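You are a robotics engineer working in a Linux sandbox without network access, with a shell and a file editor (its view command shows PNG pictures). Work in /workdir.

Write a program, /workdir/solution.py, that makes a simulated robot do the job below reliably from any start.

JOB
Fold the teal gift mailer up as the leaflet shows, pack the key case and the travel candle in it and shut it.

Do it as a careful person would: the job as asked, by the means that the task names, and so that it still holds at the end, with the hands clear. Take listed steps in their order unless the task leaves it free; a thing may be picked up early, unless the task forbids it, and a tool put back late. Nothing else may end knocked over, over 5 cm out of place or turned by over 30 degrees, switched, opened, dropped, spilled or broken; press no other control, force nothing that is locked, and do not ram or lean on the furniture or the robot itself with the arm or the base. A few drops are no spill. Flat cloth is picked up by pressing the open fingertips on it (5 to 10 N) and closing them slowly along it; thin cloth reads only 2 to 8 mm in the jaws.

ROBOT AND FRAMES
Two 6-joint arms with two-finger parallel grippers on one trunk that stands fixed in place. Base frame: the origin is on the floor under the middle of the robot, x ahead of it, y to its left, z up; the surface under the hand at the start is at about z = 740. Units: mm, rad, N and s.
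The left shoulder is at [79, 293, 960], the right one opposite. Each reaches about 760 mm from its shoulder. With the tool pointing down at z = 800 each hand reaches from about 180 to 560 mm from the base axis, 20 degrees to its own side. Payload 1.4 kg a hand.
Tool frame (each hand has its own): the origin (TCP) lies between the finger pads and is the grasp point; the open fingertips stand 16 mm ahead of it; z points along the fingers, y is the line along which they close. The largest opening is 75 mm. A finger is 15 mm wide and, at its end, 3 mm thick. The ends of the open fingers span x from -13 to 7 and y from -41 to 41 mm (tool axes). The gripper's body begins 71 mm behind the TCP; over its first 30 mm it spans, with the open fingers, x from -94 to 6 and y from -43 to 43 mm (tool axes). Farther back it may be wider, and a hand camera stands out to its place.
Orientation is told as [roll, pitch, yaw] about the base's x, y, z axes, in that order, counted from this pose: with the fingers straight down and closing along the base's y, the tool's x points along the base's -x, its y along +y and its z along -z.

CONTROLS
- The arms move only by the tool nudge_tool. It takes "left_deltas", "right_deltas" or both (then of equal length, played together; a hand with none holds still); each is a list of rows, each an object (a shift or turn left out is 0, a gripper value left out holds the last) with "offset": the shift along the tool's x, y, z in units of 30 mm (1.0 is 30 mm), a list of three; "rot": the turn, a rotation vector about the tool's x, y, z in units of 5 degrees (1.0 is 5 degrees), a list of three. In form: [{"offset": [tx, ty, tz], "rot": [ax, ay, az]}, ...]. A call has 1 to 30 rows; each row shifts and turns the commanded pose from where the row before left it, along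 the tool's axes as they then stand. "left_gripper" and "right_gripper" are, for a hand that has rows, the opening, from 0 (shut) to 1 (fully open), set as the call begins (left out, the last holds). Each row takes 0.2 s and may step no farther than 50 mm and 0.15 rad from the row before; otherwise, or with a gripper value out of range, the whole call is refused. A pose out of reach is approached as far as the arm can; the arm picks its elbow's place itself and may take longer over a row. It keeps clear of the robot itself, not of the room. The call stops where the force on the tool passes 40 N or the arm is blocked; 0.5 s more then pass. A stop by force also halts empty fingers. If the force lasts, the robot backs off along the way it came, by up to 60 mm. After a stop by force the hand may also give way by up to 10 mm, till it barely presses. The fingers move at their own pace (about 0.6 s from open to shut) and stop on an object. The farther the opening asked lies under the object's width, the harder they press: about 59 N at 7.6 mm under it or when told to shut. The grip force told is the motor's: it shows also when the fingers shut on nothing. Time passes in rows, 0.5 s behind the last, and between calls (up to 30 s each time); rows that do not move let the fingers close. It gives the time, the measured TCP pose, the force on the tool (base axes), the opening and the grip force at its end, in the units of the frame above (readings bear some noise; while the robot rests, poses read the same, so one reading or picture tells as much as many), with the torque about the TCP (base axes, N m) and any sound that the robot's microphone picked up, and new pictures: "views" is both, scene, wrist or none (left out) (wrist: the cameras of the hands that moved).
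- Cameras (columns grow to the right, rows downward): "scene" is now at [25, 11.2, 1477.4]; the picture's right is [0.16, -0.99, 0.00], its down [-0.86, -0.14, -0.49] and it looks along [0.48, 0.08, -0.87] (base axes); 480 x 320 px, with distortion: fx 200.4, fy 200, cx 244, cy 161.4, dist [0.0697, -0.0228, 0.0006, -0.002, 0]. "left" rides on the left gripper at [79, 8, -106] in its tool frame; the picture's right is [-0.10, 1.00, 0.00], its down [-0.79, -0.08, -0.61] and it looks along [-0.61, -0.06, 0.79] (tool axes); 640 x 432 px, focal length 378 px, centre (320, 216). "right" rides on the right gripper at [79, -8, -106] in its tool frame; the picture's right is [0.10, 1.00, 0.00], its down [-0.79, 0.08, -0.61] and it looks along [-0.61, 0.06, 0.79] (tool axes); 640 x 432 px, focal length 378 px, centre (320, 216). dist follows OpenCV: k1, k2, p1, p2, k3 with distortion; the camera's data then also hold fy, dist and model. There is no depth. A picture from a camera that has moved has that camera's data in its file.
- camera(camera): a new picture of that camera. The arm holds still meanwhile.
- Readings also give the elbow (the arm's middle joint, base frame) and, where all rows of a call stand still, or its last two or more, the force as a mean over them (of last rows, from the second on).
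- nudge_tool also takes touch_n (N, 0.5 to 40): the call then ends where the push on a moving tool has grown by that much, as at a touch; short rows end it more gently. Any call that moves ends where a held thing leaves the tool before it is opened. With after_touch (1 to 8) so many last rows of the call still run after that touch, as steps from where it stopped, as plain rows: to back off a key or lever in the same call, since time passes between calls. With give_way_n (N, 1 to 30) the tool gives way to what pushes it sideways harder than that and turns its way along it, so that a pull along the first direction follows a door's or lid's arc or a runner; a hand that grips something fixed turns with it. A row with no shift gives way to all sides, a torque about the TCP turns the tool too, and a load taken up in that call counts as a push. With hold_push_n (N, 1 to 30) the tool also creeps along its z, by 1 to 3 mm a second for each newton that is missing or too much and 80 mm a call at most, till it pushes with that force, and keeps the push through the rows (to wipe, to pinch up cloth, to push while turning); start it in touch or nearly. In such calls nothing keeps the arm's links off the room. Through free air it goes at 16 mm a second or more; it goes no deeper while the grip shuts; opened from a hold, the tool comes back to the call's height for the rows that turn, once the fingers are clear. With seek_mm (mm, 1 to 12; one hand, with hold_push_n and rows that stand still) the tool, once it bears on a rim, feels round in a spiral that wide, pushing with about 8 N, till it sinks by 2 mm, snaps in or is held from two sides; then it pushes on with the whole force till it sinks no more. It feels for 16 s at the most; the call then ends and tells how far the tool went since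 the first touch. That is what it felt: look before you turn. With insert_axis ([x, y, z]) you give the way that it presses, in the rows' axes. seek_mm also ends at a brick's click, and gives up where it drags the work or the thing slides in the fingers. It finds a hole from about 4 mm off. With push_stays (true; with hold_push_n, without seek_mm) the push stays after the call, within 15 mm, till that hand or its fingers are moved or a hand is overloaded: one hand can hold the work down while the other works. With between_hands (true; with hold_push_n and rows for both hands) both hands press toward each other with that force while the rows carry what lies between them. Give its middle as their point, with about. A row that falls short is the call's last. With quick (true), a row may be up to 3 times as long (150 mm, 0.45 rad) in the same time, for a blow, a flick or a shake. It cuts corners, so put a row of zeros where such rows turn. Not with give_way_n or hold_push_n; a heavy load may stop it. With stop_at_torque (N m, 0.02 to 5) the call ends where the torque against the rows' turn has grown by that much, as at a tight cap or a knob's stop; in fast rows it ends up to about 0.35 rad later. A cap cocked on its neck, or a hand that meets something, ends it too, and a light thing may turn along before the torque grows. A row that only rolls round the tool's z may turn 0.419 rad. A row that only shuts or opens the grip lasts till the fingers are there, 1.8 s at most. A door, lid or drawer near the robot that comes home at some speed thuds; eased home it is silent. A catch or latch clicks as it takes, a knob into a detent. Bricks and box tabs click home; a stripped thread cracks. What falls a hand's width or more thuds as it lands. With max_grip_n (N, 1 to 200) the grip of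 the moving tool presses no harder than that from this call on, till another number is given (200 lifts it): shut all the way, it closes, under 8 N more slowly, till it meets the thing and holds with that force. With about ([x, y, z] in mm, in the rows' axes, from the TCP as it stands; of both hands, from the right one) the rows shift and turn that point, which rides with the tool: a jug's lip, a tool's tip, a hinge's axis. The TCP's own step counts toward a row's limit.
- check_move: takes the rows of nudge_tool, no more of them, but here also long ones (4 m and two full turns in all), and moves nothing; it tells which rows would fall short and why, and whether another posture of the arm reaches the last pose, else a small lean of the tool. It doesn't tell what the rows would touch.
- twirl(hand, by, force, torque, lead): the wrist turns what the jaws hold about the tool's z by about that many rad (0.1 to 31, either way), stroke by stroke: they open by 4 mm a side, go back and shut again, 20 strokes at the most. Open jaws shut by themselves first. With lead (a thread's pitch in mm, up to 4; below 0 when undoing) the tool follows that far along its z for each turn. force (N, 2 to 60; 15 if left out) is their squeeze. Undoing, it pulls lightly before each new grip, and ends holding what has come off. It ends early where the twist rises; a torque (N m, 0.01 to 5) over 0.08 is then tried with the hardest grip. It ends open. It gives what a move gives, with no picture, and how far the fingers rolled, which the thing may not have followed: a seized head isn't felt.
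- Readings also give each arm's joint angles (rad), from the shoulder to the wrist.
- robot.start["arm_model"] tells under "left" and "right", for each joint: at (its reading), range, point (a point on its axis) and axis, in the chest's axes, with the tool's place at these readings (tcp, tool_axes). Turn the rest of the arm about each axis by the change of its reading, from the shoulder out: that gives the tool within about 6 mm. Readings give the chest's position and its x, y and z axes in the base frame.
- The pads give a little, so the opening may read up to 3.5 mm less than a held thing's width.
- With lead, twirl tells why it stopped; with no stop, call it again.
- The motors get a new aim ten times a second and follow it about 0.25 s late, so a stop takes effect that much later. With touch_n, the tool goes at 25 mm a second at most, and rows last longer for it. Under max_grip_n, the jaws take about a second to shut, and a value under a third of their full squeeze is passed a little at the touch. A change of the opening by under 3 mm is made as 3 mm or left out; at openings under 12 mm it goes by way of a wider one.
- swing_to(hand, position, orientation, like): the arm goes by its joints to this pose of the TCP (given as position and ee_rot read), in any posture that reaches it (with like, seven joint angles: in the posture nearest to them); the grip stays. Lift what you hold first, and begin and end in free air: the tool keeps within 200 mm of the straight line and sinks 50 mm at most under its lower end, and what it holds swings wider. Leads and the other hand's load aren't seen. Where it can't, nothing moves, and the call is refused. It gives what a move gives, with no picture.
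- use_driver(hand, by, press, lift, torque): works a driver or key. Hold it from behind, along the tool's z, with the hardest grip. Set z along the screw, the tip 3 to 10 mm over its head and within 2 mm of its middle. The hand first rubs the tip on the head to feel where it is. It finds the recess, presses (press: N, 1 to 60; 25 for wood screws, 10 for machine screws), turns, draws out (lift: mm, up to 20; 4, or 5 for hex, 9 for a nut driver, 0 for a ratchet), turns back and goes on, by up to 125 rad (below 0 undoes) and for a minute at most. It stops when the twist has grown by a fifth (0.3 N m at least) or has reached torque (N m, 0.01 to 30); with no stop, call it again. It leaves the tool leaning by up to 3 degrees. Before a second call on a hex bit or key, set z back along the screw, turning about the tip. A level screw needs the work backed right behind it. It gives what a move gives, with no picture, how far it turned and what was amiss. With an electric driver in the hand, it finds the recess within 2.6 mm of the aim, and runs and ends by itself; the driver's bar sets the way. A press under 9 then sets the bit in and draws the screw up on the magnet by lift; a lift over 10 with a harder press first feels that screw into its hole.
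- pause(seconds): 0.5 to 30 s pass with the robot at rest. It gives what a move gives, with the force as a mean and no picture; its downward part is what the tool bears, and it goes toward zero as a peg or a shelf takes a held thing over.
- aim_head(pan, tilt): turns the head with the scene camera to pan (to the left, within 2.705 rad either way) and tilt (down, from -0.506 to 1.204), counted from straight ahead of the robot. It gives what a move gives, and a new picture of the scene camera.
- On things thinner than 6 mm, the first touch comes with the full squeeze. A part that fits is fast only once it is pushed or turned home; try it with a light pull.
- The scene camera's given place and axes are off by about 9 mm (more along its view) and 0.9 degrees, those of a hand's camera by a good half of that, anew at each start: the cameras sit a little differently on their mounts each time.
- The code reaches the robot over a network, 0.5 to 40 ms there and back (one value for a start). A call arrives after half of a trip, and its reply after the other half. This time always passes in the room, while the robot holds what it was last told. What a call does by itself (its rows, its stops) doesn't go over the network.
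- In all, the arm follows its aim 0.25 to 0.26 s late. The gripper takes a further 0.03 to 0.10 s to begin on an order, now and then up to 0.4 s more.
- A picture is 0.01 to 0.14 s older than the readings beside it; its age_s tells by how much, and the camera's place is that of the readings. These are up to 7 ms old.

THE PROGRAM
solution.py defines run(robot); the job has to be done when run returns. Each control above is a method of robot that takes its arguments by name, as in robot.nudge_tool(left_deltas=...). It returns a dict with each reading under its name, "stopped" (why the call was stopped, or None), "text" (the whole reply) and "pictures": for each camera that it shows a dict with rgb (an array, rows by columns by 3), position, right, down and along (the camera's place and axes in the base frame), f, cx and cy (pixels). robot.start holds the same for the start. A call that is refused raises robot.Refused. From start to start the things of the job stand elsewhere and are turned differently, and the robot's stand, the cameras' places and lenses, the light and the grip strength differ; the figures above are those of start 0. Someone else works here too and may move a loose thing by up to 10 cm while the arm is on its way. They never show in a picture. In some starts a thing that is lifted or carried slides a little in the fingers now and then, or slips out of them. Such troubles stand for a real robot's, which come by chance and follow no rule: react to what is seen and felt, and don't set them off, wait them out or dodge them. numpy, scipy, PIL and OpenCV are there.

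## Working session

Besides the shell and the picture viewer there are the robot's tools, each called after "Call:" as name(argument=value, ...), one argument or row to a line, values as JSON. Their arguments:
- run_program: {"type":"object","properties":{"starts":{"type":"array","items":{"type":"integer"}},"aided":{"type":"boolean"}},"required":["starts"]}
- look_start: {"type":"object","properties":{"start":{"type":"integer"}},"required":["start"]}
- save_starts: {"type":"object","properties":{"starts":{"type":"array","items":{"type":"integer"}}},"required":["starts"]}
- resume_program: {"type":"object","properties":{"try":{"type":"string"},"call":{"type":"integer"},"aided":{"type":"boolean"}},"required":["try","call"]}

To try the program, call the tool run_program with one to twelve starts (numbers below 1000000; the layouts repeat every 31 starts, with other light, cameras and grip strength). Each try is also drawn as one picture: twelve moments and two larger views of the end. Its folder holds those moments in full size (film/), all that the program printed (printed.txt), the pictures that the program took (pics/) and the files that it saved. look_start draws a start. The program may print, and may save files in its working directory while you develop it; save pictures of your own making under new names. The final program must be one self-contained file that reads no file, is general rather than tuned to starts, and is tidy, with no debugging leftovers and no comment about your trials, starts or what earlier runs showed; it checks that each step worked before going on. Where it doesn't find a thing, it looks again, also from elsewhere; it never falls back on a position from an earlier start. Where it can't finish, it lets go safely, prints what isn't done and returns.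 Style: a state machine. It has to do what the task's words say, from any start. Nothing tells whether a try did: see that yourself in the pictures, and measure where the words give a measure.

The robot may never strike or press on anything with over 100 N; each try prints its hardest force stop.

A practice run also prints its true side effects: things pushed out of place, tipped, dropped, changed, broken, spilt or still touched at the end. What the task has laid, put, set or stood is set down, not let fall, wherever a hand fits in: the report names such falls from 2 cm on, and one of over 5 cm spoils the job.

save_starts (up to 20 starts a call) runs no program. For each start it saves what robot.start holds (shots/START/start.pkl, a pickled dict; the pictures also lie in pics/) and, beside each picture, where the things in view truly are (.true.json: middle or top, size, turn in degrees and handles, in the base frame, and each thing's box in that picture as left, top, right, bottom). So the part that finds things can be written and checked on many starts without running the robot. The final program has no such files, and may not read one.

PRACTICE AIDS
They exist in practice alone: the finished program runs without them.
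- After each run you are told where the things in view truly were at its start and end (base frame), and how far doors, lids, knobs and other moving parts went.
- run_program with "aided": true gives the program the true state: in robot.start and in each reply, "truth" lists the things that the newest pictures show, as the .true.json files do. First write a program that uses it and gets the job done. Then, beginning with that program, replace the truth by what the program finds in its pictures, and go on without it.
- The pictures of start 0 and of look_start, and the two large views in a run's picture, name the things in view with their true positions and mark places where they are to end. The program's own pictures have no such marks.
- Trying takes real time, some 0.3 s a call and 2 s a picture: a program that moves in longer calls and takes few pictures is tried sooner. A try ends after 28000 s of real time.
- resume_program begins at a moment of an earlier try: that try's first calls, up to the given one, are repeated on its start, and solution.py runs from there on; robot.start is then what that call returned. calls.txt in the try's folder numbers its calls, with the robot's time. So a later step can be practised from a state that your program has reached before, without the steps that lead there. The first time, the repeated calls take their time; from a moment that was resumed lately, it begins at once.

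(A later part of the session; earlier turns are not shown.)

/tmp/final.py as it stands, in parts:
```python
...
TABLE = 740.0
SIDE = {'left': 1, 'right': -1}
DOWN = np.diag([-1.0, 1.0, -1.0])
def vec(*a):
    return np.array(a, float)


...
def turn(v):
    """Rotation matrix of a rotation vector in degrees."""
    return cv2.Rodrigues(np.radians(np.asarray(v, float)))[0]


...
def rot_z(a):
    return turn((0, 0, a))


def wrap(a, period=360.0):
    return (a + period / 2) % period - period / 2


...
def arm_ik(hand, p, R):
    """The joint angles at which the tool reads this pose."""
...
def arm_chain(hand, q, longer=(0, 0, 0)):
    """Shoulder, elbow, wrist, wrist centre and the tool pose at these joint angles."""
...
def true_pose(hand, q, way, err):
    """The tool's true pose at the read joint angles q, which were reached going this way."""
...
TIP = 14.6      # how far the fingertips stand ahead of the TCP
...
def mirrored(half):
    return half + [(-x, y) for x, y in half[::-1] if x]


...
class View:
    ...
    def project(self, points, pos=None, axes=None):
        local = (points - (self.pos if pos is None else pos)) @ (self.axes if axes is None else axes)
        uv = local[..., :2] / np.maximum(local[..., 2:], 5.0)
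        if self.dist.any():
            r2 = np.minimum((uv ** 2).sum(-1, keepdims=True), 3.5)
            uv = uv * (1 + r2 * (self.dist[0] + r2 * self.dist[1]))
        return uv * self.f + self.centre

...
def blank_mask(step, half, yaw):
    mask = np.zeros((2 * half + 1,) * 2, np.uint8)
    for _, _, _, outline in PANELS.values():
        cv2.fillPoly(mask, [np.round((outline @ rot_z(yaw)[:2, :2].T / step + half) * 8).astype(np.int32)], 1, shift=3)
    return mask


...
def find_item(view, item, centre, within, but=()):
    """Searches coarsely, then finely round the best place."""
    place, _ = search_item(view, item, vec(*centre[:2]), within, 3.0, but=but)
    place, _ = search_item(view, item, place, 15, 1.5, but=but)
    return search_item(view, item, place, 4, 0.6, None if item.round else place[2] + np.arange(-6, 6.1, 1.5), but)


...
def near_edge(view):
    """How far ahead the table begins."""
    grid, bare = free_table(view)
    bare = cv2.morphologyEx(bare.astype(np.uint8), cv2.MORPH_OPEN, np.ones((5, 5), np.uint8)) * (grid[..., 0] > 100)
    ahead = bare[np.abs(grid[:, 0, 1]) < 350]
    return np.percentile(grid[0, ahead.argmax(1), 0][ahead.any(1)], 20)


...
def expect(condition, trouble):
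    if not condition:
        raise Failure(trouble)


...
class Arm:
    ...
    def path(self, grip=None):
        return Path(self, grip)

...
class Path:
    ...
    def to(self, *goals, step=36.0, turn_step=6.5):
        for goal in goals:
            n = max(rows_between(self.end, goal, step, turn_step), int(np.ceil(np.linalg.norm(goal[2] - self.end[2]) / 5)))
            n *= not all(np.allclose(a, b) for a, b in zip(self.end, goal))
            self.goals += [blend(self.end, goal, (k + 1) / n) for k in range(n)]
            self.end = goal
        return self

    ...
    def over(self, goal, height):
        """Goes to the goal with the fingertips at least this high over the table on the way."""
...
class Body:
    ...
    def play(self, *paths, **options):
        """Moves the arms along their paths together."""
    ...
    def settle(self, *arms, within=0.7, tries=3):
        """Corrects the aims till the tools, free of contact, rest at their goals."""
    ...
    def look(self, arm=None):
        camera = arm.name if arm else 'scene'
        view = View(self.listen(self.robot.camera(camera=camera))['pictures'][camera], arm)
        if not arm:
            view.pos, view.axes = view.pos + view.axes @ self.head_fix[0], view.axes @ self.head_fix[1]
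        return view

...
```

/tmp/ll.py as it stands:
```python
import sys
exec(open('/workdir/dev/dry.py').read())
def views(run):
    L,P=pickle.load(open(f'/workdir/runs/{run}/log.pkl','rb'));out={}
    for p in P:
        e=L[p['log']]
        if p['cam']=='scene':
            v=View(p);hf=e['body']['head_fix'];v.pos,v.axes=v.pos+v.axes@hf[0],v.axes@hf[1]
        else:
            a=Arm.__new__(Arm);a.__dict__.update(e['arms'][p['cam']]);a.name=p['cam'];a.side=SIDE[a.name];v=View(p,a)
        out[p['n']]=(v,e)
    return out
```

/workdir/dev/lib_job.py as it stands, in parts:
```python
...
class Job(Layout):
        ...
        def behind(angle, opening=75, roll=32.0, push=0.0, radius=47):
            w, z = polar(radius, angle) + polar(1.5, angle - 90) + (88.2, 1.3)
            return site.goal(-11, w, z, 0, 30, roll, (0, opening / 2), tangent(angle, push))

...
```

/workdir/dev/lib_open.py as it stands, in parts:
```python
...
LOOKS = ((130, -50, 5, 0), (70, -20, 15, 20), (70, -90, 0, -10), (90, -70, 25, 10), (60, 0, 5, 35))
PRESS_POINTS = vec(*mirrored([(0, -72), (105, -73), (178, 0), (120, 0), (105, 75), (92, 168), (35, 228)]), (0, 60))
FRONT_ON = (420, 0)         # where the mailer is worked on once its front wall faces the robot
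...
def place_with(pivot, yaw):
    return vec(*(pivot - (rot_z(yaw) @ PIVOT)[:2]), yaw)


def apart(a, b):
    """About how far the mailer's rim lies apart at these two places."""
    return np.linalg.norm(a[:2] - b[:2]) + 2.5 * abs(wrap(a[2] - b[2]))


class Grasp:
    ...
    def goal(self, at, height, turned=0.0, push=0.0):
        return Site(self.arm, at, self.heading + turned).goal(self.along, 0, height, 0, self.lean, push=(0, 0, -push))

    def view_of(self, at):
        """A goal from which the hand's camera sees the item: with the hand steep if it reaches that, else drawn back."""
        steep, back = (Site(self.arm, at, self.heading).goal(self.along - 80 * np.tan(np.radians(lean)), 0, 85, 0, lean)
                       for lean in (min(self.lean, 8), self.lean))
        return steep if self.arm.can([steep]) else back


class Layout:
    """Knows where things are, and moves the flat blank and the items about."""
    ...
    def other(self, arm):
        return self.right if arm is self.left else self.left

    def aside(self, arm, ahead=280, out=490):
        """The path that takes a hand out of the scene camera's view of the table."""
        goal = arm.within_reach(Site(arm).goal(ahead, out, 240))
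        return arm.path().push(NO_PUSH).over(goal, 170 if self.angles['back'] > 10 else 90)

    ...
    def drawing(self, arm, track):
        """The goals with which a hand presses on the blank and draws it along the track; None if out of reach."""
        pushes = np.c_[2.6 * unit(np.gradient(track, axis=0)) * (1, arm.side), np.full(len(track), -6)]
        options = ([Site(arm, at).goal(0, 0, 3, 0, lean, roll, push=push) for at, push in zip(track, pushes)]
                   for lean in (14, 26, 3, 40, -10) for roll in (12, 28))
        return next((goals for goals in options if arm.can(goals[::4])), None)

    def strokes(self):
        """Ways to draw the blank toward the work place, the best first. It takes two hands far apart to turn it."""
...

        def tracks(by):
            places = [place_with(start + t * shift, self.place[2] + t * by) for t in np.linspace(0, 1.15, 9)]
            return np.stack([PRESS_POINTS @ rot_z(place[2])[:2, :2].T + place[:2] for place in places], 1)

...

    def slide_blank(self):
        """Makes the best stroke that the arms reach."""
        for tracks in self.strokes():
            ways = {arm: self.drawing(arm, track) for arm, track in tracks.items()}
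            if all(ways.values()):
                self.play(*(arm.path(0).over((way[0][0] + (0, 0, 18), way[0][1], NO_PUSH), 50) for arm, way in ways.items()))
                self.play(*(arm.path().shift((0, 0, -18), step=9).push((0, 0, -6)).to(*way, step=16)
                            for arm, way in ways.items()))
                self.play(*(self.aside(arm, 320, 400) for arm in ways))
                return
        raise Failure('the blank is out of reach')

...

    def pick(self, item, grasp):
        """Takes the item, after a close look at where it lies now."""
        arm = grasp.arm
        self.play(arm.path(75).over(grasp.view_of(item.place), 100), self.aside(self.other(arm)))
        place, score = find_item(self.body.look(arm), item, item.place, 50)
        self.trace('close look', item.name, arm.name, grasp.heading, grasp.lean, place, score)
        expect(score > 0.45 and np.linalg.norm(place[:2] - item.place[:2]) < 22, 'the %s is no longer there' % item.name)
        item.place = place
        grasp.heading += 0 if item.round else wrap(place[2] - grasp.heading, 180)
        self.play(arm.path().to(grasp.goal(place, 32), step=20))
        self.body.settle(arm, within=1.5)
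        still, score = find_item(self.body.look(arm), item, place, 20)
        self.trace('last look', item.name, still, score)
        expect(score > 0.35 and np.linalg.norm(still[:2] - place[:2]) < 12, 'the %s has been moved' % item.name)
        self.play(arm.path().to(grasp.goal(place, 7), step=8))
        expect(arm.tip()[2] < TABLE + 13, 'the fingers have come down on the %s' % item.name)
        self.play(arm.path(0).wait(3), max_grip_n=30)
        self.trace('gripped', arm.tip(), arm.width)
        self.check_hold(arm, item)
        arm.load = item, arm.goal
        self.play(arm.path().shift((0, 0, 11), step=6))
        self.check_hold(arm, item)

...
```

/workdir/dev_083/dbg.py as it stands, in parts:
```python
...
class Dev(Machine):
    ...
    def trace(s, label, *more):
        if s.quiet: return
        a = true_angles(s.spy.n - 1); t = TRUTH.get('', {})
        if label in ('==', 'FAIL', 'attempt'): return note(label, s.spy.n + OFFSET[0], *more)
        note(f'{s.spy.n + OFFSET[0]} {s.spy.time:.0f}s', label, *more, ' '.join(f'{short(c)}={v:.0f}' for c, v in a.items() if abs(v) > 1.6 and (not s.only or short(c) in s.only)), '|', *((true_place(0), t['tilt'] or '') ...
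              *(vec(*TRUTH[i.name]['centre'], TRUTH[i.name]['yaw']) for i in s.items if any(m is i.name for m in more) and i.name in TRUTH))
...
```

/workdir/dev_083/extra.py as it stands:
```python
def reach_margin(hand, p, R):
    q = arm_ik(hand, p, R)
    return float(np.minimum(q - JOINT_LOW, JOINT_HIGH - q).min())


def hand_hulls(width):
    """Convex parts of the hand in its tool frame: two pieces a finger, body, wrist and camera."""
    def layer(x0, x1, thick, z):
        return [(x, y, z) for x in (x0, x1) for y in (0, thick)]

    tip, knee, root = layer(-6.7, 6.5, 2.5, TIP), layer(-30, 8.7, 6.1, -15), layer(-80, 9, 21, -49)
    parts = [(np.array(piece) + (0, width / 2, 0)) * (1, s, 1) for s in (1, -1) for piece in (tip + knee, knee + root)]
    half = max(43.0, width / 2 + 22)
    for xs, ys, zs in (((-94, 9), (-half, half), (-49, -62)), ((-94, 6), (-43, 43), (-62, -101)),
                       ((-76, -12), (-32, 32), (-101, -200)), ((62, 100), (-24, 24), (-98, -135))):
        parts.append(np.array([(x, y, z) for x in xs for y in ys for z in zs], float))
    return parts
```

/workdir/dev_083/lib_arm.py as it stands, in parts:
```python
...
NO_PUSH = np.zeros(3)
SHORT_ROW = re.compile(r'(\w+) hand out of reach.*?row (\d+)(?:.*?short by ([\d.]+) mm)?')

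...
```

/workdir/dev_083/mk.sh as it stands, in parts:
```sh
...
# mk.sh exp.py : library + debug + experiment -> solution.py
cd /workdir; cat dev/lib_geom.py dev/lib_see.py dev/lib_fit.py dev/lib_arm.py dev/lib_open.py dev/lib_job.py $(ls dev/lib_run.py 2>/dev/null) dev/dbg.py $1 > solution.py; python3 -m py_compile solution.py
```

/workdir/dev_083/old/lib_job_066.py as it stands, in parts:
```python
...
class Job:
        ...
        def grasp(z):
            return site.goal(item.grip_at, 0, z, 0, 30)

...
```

View /workdir/v/a.png

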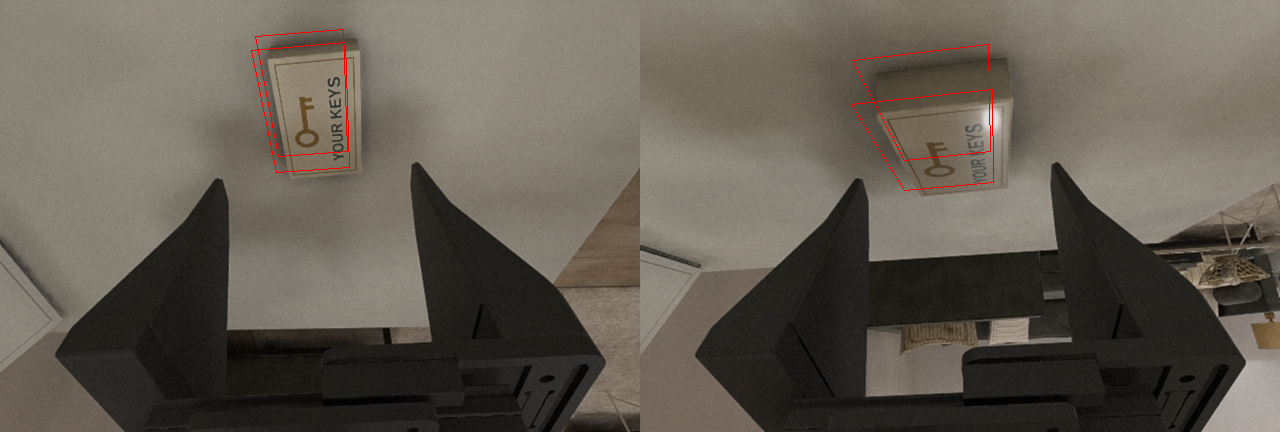

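```bash
cd /workdir && python3 - <<'EOF'
def sub(path, old, new):
    s = open(path).read()
    assert s.count(old) == 1, (path, old, s.count(old))
    open(path, 'w').write(s.replace(old, new))
s = open('dev/lib_open.py').read()
a = s.index('    def pick(self, item, grasp):'); b = s.index("        self.play(arm.path().to(grasp.goal(place, 7), step=8))")
s = s[:a] + '''    def approach(self, item, grasp):
        """Brings the open fingers just over the item, after a close look at where it lies now."""
        arm = grasp.arm
        self.play(arm.path(75).over(grasp.view_of(item.place), 100), self.aside(self.other(arm)))
        place, score = find_item(self.body.look(arm), item, item.place, 50)
        self.trace('close look', item.name, arm.name, grasp.heading, grasp.lean, place, score)
        expect(score > 0.45 and np.linalg.norm(place[:2] - item.place[:2]) < 22, 'the %s is no longer there' % item.name)
        item.place = place
        grasp.heading += 0 if item.round else wrap(place[2] - grasp.heading, 180)
        self.play(arm.path().to(grasp.goal(place, 32), step=20))
        self.body.settle(arm, within=1.5)

    def pick(self, item, grasp):
        """Takes the item. If it doesn't show clearly between the fingers, the hand first looks again from above."""
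        arm = grasp.arm
        self.approach(item, grasp)
        still, score = find_item(self.body.look(arm), item, item.place, 20)
        self.trace('last look', item.name, still, score)
        if score < 0.35 or np.linalg.norm(still[:2] - item.place[:2]) > 12:
            self.approach(item, grasp)
''' + s[b:].replace('grasp.goal(place, 7)', 'grasp.goal(item.place, 7)')
open('dev/lib_open.py', 'w').write(s)
EOF
cat /tmp/b1.py; sed -n 1,22p runs/083_start35/trace.txt | cut -c1-170; sed -n 40,45p runs/083_start35/calls.txt | cut -c1-200
```

```text
import sys
exec(open('/workdir/dev/dry.py').read())
def show(run,a,b):
    L,P=pickle.load(open(f'/workdir/runs/{run}/log.pkl','rb'))
    for e in L:
        if a<=e['n']<=b and e['name']=='nudge_tool':
            r=e['reply']; s=''
            for h in ('right','left'):
                if h+'_deltas' in e['kw']:
                    A=e['arms'][h]; rd=vec(*r[h+'_position']), Rotation.from_euler('xyz', r[h+'_ee_rot']).as_matrix() @ DOWN
                    s+=f" {h} rows {len(e['kw'][h+'_deltas'])} err {A['sent'][0]-rd[0]} rot {turn_of(A['sent'][1]@rd[1].T)} dq {np.degrees(arm_ik(h,*A['sent'])-arm_ik(h,*rd))} F {vec(*r[h+'_contact_force'])} T {r[h+'_ft_torque']} w {r[h+'_width']} g {r[h+'_grasp_force']}"
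            print(e['n'],r['time'],s,(r.get('stopped') or '')[:70])
if __name__=='__main__':
    for x in sys.argv[1:]:
        run,a,b=x.split(':'); print(run); show(run,int(a),int(b))
== 0 survey
4 6s mount [  77.4   11.9 -101.4] True  | [ 466.  -114.1 -114. ] 
5 6s mount [  72.7   -9.1 -105.9] True  | [ 466.  -114.1 -114. ] 
7 8s blank [ 467.3 -116.3 -114.2] 0.97  | [ 465.9 -114.2 -114. ] 
22 30s blank [ 467.3 -116.3 -114.2] 0.97  | [ 465.9 -114.2 -114. ] 
22 30s calibrated [3, 3] [ 470.9 -116.2 -113.8] 0.56  | [ 465.9 -114.2 -114. ] 
== 22 clear_table
23 30s item travel candle [ 315. -345.    0.] 0.88  | [ 465.9 -114.2 -114. ]  [ 307. -342.  749. -115.]
24 30s item key case [362.7  80.1  36. ] 0.84  | [ 465.9 -114.2 -114. ]  [356.  83. 748.  35.]
27 35s close look key case left 36.00 30 [365.4  82.2  34.5] 0.74  | [ 466.  -114.2 -114.1]  [356.  83. 748.  35.]
30 37s last look key case [364.8  80.4  34.5] 0.68  | [ 466.  -114.2 -114.1]  [356.  83. 748.  35.]
32 41s gripped [363.2  80.5 745.9] 43.70  | [ 466.  -114.2 -114.1] 
37 48s set aside [396. 376.] -34.50  | [ 466.  -114.3 -114.1] 
== 38 clear_table
39 50s item travel candle [ 315. -345.    0.] 0.88  | [ 465.9 -114.2 -114. ]  [ 307. -342.  749. -115.]
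40 50s item key case [396.6 367.5   0. ] 0.87  | [ 465.9 -114.2 -114. ]  [391. 371. 748.   0.]
== 40 line_up
41 50s blank [ 470.9 -116.2 -113.7] 0.92  | [ 465.9 -114.2 -114. ] 
FAIL 43 stopped in row 13 (right hand): the arm was blocked (hand on something outside); the commanded pose is now the measured one
== 49 line_up
50 70s blank [ 403.3  -74.4 -123.5] 0.93  | [ 398.1  -71.9 -123.9] 
== 53 line_up
40 50.7 s camera
41 51.1 s camera
42 54.9 s nudge_tool
43 58.6 s nudge_tool
44 59.5 s nudge_tool
45 61.5 s nudge_tool
```

```bash
cd /workdir && cat > /tmp/b2.py <<'EOF'
import sys
exec(open('/workdir/dev/dry.py').read())
for x in sys.argv[1:]:
    run,n=x.split(':');n=int(n)
    L,P=pickle.load(open(f'/workdir/runs/{run}/log.pkl','rb'))
    i=[k for k,e in enumerate(L) if e['n']==n][0];e,pr=L[i],L[i-1]
    print(run,e['reply']['text'][:260].replace('\n',' | '))
    for h in ('left','right'):
        if h+'_deltas' not in e['kw']: continue
        p,R=pr['arms'][h]['sent'];r=e['reply']
        rd=vec(*r[h+'_position']), Rotation.from_euler('xyz', r[h+'_ee_rot']).as_matrix() @ DOWN
        print(h,'read',rd[0],np.degrees(arm_ik(h,*rd)),'F',r[h+'_contact_force'],'T',r[h+'_ft_torque'])
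        row=int(re.search(r'row (\d+)',r['stopped'])[1])
        for k,d in enumerate(e['kw'][h+'_deltas']):
            p,R=p+R@vec(*d['offset'])*30,R@turn(vec(*d['rot'])*5)
            if k in(0,row-4,row-3,row-2,row-1,row):
                ch=arm_chain(h,arm_ik(h,p,R));print('  ',k+1,p,np.degrees(arm_ik(h,p,R)),'elbow',ch[1],'centre',ch[3])
EOF
python3 /tmp/b2.py 083_start35:43; grep -h FAIL runs/078_start4/trace.txt runs/078_start29/trace.txt | cut -c1-150
```

```text
083_start35 time: 58.6 | left_position: [486.8, 76.0, 767.2] | left_ee_rot: [-0.257, -0.313, 0.024] | left_contact_force: [-0.4, 0.4, -0.1] | left_ft_torque: [-0.04, -0.05, 0.04] | left_width: 0.0 | left_grasp_force: 42.1 | left_joint angles: [0.41, 0.833, 0.0, 1.546, 0.375, 1.464, 0.4
left read [486.8  76.  767.2] [23.5 47.7 88.6 21.5 84.  23.7] F [-0.4, 0.4, -0.1] T [-0.04, -0.05, 0.04]
   1 [528.4  35.6 768.8] [26.2 60.3 63.4 34.9 86.2 26.3] elbow [ 283.6  190.  1091. ] centre [520.8  73.4 936.4]
   10 [469.   90.7 738.5] [23.6 53.7 82.7 30.8 86.3 23.1] elbow [ 273.3  206.8 1116.3] centre [483.  115.2 908.2]
   11 [462.7  95.  738.9] [23.4 52.2 85.6 29.4 86.1 22.9] elbow [ 269.8  209.3 1121.8] centre [476.8 119.9 908.5]
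   12 [456.5  99.5 739.3] [23.1 50.8 88.4 28.1 86.  22.6] elbow [ 266.4  211.8 1127. ] centre [470.6 124.5 908.9]
   13 [450.4 103.9 739.7] [22.9 49.4 91.  26.8 85.9 22.4] elbow [ 263.   214.2 1131.9] centre [464.5 129.1 909.2]
right read [ 521.5 -240.3  779.9] [ 2.2 44.  92.3 21.8 77.8  9.1] F [-4.6, 0.2, -1.5] T [0.05, -0.06, -0.03]
   1 [ 572.3 -265.7  756.6] [-1.1 76.6 33.3 63.4 75.9  5.2] elbow [ 336.7 -305.5 1021.4] centre [ 596.1 -310.6  920.9]
   10 [ 476.5 -246.4  737.3] [ 1.8 56.5 78.7 43.2 77.9  7.5] elbow [ 300.1 -292.5 1105.6] centre [ 517.  -285.6  899.8]
   11 [ 462.5 -242.2  738.2] [ 2.4 53.6 84.3 40.4 78.   8.2] elbow [ 292.4 -290.1 1116.5] centre [ 503.  -281.1  900.8]
   12 [ 448.6 -238.   739. ] [ 3.1 50.9 89.5 37.7 78.2  8.9] elbow [ 284.6 -287.7 1126.4] centre [ 489.  -276.6  901.7]
   13 [ 434.7 -233.7  739.8] [ 3.9 48.4 94.4 35.2 78.3  9.6] elbow [ 276.8 -285.4 1135.4] centre [ 475.  -272.   902.6]
FAIL 43 stopped in row 13 (right hand): the arm was blocked (hand on something outside); the commanded pose is now the measured one
FAIL 32 the travel candle has been moved
FAIL 69 stopped in row 13 (left hand): the force on the tool passed its limit at 40 N (the readings are from after the stop); the commanded pose is no
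```

```bash
cd /workdir && python3 /tmp/b2.py 078_start29:69 | cut -c1-200; grep -h "FAIL" runs/078_start4/trace.txt runs/076*/trace.txt | cut -c1-120; grep -h -B1 -A2 "FAIL 69" runs/078_start29/trace.txt | cut -c1-120;  for s in runs/083_start*; do echo -n "$(grep -c '== .* line_up' $s/trace.txt) "; done
```

```text
078_start29 time: 94.5 | left_position: [319.5, 35.6, 758.5] | left_ee_rot: [-0.199, -0.079, -0.01] | left_contact_force: [-1.7, 1.3, 0.0] | left_ft_torque: [-0.01, -0.03, 0.01] | left_width: 0.0 | le
left read [319.5  35.6 758.5] [ 38.6  36.4 111.3  21.7  83.8  38.1] F [-1.7, 1.3, 0.0] T [-0.01, -0.03, 0.01]
   1 [445.   95.8 760. ] [22.5 51.7 81.7 39.8 81.2 22. ] elbow [ 269.9  213.2 1123.7] centre [480.7 126.1 925.5]
   10 [318.1  57.6 748.8] [ 35.8  38.4 110.9  24.3  82.8  34.8] elbow [ 209.1  192.5 1167. ] centre [359.3  84.2 913.7]
   11 [302.6  39.8 749.7] [ 39.5  37.4 112.5  22.5  83.4  38.6] elbow [ 199.   185.3 1169.8] centre [341.6  67.7 914.8]
   12 [289.   19.6 750.4] [ 43.4  37.1 112.7  21.2  84.1  42.4] elbow [ 190.3  176.9 1170.5] centre [326.   48.8 915.8]
   13 [278.4  -3.8 745.4] [ 47.2  39.1 110.4  21.   84.9  46.2] elbow [ 186.9  163.2 1164.8] centre [314.7  25.3 910.9]
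right read [ 398.7 -263.2  758.3] [ -0.4  40.1 105.3  33.7  76.6   1.2] F [3.3, -0.4, 0.1] T [0.03, 0.05, -0.02]
   1 [ 298.9 -180.1  763.2] [ 17.1  25.2 130.4  20.3  79.3  18.3] elbow [ 186.7 -261.1 1198.8] centre [ 340.8 -213.9  926.6]
   10 [ 397.6 -269.4  746.5] [  0.4  38.4 110.8  25.8  80.5   1.1] elbow [ 243.8 -298.6 1167. ] centre [ 427.4 -297.3  913.7]
   11 [ 418.1 -277.1  745.8] [ -0.9  41.6 104.7  28.7  80.1  -0.3] elbow [ 255.4 -303.  1157.3] centre [ 447.4 -306.   912.9]
   12 [ 438.9 -282.2  745. ] [-1.7 45.2 98.1 31.9 79.7 -1.1] elbow [ 267.2 -306.1 1146. ] centre [ 468.  -312.   911.9]
   13 [ 459.4 -285.1  743.9] [-2.1 49.  90.9 35.4 79.5 -1.5] elbow [ 279.2 -307.9 1133.1] centre [ 488.8 -315.5  910.6]
FAIL 43 stopped in row 13 (right hand): the arm was blocked (hand on something outside); the commanded pose is now the m
FAIL 56 the travel candle has been moved
FAIL 247 the key case is no longer where it was seen
FAIL 191 stopped in row 3 (right hand): the arm was blocked; the commanded pose is now the measured one
FAIL 183 the side wall is not locked
FAIL 194 the side wall is not locked
FAIL 205 the side wall is not locked
FAIL 216 the side wall is not locked
67 88s blank [512.6 -68.  109.4] 0.92 1.00  | [512.  -71.3 109. ] 
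FAIL 69 stopped in row 13 (left hand): the force on the tool passed its limit at 40 N (the readings are from after the s
== 75 line_up
76 105s blank [521.2 -52.1 139.4] 0.92 1.00  | [520. -56. 139.] 
4 5 4 4 7 2 6 3 5 3 6 6 
```

```bash
cd /workdir && cat > /tmp/l2.py <<'EOF'
exec(open('/tmp/ll.py').read())
V=views('078_start29');ims=[]
for n in (67,76):
    v,e=V[n];im=cv2.resize(v.rgb[...,::-1].copy(),None,fx=1.4,fy=1.4,interpolation=cv2.INTER_CUBIC)
    for p in ((445,96),(318,58),(302,40),(289,20),(278,-4),(299,-180),(398,-269),(459,-285)):
        cv2.circle(im,tuple(np.round(v.project(vec(*p,TABLE))*1.4).astype(int)),3,(0,0,255),-1)
    ims.append(im);print(near_edge(v),e['job']['work_place'])
cv2.imwrite('/workdir/v/a.png',np.hstack(ims))
EOF
python3 /tmp/l2.py
```

```text
212.0 [478. -30. 180.]
212.0 [478. -30. 180.]
```

View /workdir/v/a.png

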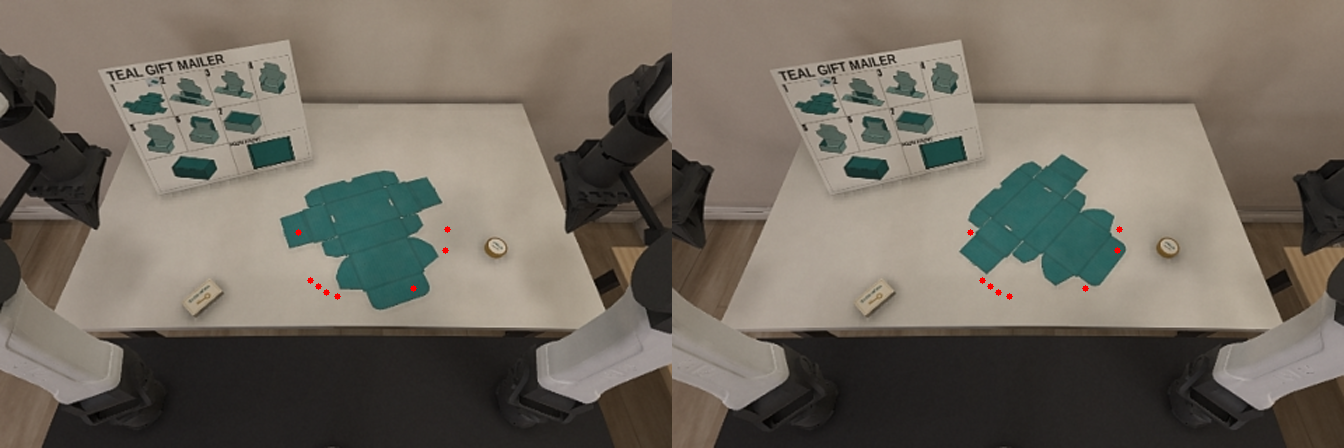

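```bash
cd /workdir && cat > /tmp/l3.py <<'EOF'
import glob,sys
exec(open('/workdir/dev/dry.py').read())
M=blank_mask(1.0,400,0);D=cv2.distanceTransform(cv2.morphologyEx(M,cv2.MORPH_CLOSE,np.ones((7,7),'u1')),cv2.DIST_L2,5)-cv2.distanceTransform(1-M,cv2.DIST_L2,5)
def marg(p,pl):
    q=(p[:2]-pl[:2])@rot_z(pl[2])[:2,:2];return q,D[int(q[1]+400),int(q[0]+400)]
rows=[]
for R_ in sys.argv[1:]:
  for d in sorted(glob.glob(f'/workdir/runs/{R_}_start*')):
    L,P=pickle.load(open(d+'/log.pkl','rb'));T=open(d+'/trace.txt').read().split('\n');E={e['n']:e for e in L}
    bl=[(int(t.split()[0]),np.array(re.search(r'\[(.*?)\]',t)[1].split(),float)) for i,t in enumerate(T) if ' blank [' in t and 'line_up' in T[i-1]]
    for (n,a),(m,b) in zip(bl,bl[1:]):
        e=E[n+2];s=[]
        if e['name']!='nudge_tool':continue
        for h in SIDE:
            if h+'_deltas' in e['kw'] and not e['reply']['stopped']:
                g0,g=E[n+1]['arms'][h]['goal'],e['arms'][h]['goal'];q0,_=marg(g0[0]+TIP*g0[1][:,2],a)
                A=e['arms'][h];r=e['reply'];rd=vec(*r[h+'_position']), Rotation.from_euler('xyz', r[h+'_ee_rot']).as_matrix() @ DOWN
                p,Rr=true_pose(h,arm_ik(h,*rd),A['way'],A['err']);q,mm=marg(p+TIP*Rr[:,2],b)
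                rows.append((d[-11:],n,h,len(e['kw'])//1,wrap(b[2]-a[2]),q0,q,mm,np.linalg.norm(q-q0),np.linalg.norm(g[0]-g0[0]),np.linalg.norm(r[h+'_contact_force'])))
print(len(rows),'off card',sum(r[7]<0 for r in rows),'slip share',np.percentile([r[8]/r[9] for r in rows if r[9]>60],[10,50,75,90,100]).round(2).tolist(),'force',np.percentile([r[10] for r in rows],[50,90,100]))
for r in rows:
    if r[7]<0 or r[10]>20:print(*[f'{x:.0f}' if isinstance(x,(float,np.floating)) else x for x in r])
EOF
python3 /tmp/l3.py 076 078 083
```

```text
262 off card 27 slip share [0.09, 0.16, 0.24, 0.38, 0.67] force [ 8.6 13.8 23. ]
/076_start1 81 left 2 44 [178.    0.1] [196.6  61.4] -14 64 182 7
/076_start1 85 right 2 40 [-35.1 228. ] [-80.7 213.1] -5 48 172 10
076_start11 60 left 2 -33 [-105.  -73.] [-126.5  -68.5] 6 22 168 23
076_start19 128 left 2 -22 [-105.  -73.] [-146.6  -65.8] -13 42 137 16
076_start21 41 left 2 11 [178.    0.1] [212.4 -16.7] -2 38 164 6
076_start21 45 left 2 34 [178.   -0.1] [208.9  99.3] -53 104 171 6
/076_start3 51 left 2 -36 [-105.1  -73. ] [-127.1  -70.2] 5 22 186 23
/076_start8 42 left 2 31 [105. -73.] [  56.5 -123. ] -14 70 195 14
078_start12 63 left 2 26 [105.  -72.9] [147.4 -58.2] -6 45 112 7
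/078_start2 47 left 2 -42 [-105.  -73.] [-150.5  -59.1] -8 48 183 18
078_start23 51 left 2 38 [178.   -0.1] [209.5  74.8] -28 81 184 2
078_start23 51 right 2 38 [-34.9 228. ] [-74.8 213.5] -3 43 177 12
078_start23 55 left 2 35 [105.  -72.9] [139.2 -55.6] -3 38 117 7
078_start25 46 left 2 -41 [-104.9  -73.1] [-151.4  -55.7] -6 50 185 20
078_start27 67 left 2 35 [178.   0.] [164.4 114.3] -39 115 171 8
078_start27 71 left 2 30 [178.   0.] [212.1 136.2] -90 140 230 7
078_start28 47 right 2 -37 [178.   -0.1] [ 146.7 -112.7] -25 117 186 6
078_start29 55 right 2 8 [-105.  -73.] [-106.8 -119.9] -13 47 214 7
078_start30 41 right 2 -15 [178.   -0.1] [214.6  37. ] -4 52 233 8
/078_start4 50 left 2 -42 [-105.  -73.] [-152.7  -64.5] -13 48 195 21
083_start35 50 left 2 -48 [-105.   -72.9] [-132.2  -75.1] -1 27 190 12
083_start37 45 left 2 -44 [-105.   -73.1] [-136.1  -57.8] -5 35 183 20
083_start41 41 right 2 10 [-104.9  -73. ] [ -85.2 -116. ] -6 47 163 8
083_start41 45 right 2 41 [-105.   -73.1] [ -70.4 -113.2] -4 53 186 15
083_start41 53 left 2 40 [178.    0.1] [202.4  73.8] -27 78 181 8
083_start46 40 right 2 12 [-105.  -73.] [-127.2 -108.4] -12 42 293 6
083_start47 44 left 2 -50 [-105.1  -73. ] [-133.  -63.] -1 30 188 16
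083_start49 42 right 2 -19 [ 92.  168.1] [ 84.7 211.7] -7 44 229 10
083_start54 51 left 2 43 [178.    0.1] [203.3  60. ] -14 65 185 8
```

```bash
cd /workdir && cat > /tmp/l4.py <<'EOF'
import glob,sys,time
exec(open('/workdir/dev/dry.py').read())
class R0:
    start=pickle.load(open('/workdir/shots/0/start.pkl','rb'));Refused=Failure
rng=np.random.default_rng(0);res=[];t0=time.time()
M=blank_mask(1.0,400,0);D=cv2.distanceTransform(cv2.morphologyEx(M,cv2.MORPH_CLOSE,np.ones((7,7),'u1')),cv2.DIST_L2,5)-cv2.distanceTransform(1-M,cv2.DIST_L2,5)
off=tot=one=0;spans=[]
for k in range(80):
    j=Layout(R0);j.work_place=vec(478,-30,180);j.place=vec(rng.uniform(300,545),rng.uniform(-230,110),rng.uniform(-180,180));n=0
    while apart(j.place,j.work_place)>=20 and n<18:
        for tr in j.strokes():
            if all(j.drawing(a,t) for a,t in tr.items()):break
        else: n=99;break
        n+=1;T=list(tr.values());s=0.75 if len(T)==2 else 0.85
        A=np.array([t[0] for t in T]);B=np.array([t[6] if len(T)==2 else t[7] for t in T]);by=0
        if len(T)==2:
            by=wrap(np.degrees(np.arctan2(*(B[0]-B[1])[::-1])-np.arctan2(*(A[0]-A[1])[::-1])));spans.append(np.linalg.norm(A[0]-A[1]))
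        else: one+=1
        j.place=vec(*(B.mean(0)+rot_z(by)[:2,:2]@(j.place[:2]-A.mean(0))),j.place[2]+by)
        for t in T:
            q=(t[-1]-j.place[:2])@rot_z(j.place[2])[:2,:2];tot+=1;off+=D[int(q[1]+400),int(q[0]+400)]<0
    res.append(n)
print('strokes',np.mean(res),max(res),'off',off,'of',tot,'one-handed',one,'span',np.percentile(spans,[0,10,50]),'s',time.time()-t0)
EOF
python3 /tmp/l4.py; python3 - <<'EOF'
def sub(path, old, new):
    s = open(path).read()
    assert s.count(old) == 1, (path, old, s.count(old))
    open(path, 'w').write(s.replace(old, new))
O='/workdir/dev/lib_open.py'
sub(O, "PRESS_POINTS = vec(*mirrored([(0, -72), (105, -73), (178, 0), (120, 0), (105, 75), (92, 168), (35, 228)]), (0, 60))",
"""PRESS_POINTS = vec(*mirrored([(0, -72), (60, -80), (105, -73), (178, -24), (178, 0), (178, 24), (120, 0), (105, 75),
                              (92, 168), (50, 168), (35, 228)]), (0, 60), (0, 228))""")
sub(O, '''def apart(a, b):''', '''def on_blank(points, place):
    """Which of these points of the table lie well inside the rim of the flat blank at this place."""
    card = cv2.erode(cv2.dilate(blank_mask(2.0, 250, 0), np.ones((3, 3))), np.ones((7, 7)))
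    x, y = np.clip(np.round((points - place[:2]) @ rot_z(place[2])[:2, :2] / 2).astype(int) + 250, 0, 500).T
    return card[y, x] > 0


def apart(a, b):''')
s = open(O).read()
a = s.index('        def tracks(by):'); b = s.index('    def slide_blank(self)')
s = s[:a] + '''        def tracks(limit, slip):
            """The press points' tracks that stay on the card, even if the blank falls so many eighths of the way behind."""
            by = np.clip(miss, -limit, limit)
            places = [place_with(start + t * shift, self.place[2] + t * by) for t in np.linspace(0, 1.15, 9)]
            own = np.stack([PRESS_POINTS @ rot_z(place[2])[:2, :2].T + place[:2] for place in places], 1)
            return own[on_blank(own[:, -1], places[8 - slip])]

        for limit, slip in ((50, 2), (30, 2), (30, 0)) if np.linalg.norm(shift) < 70 else ((10, 2), (10, 0)):
            own = tracks(limit, slip)
            span = (own[:, None, :, 1] - own[None, :, :, 1]).min(-1)
            for i, k in zip(*np.unravel_index(np.argsort(-span, None)[:50], span.shape)):
                if span[i, k] > 170:
                    yield {self.left: own[i], self.right: own[k]}
        for track in sorted(tracks(0, 0), key=lambda track: np.linalg.norm(track[0] - start)):
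            yield {self.left if track[4, 1] > 0 else self.right: track}

''' + s[b:]
open(O, 'w').write(s)
EOF
python3 /tmp/l4.py
```

```text
strokes 2.9125 6 off 97 of 466 one-handed 0 span [180.6 309.  318. ] s 2.510709047317505
strokes 2.9125 6 off 10 of 465 one-handed 1 span [207.4 298.1 313.8] s 3.5665829181671143
```

```bash
cd /workdir && python3 dev/tidy.py && python3 -m py_compile solution.py && rm -rf dev_084 && cp -r dev dev_084 && cp solution.py solution_084.py && md5sum solution.py
```

```text
unknown names set() | lines 1823 | longest 128
68f45917a3309da475e3e140fb96cb7b  solution.py
```

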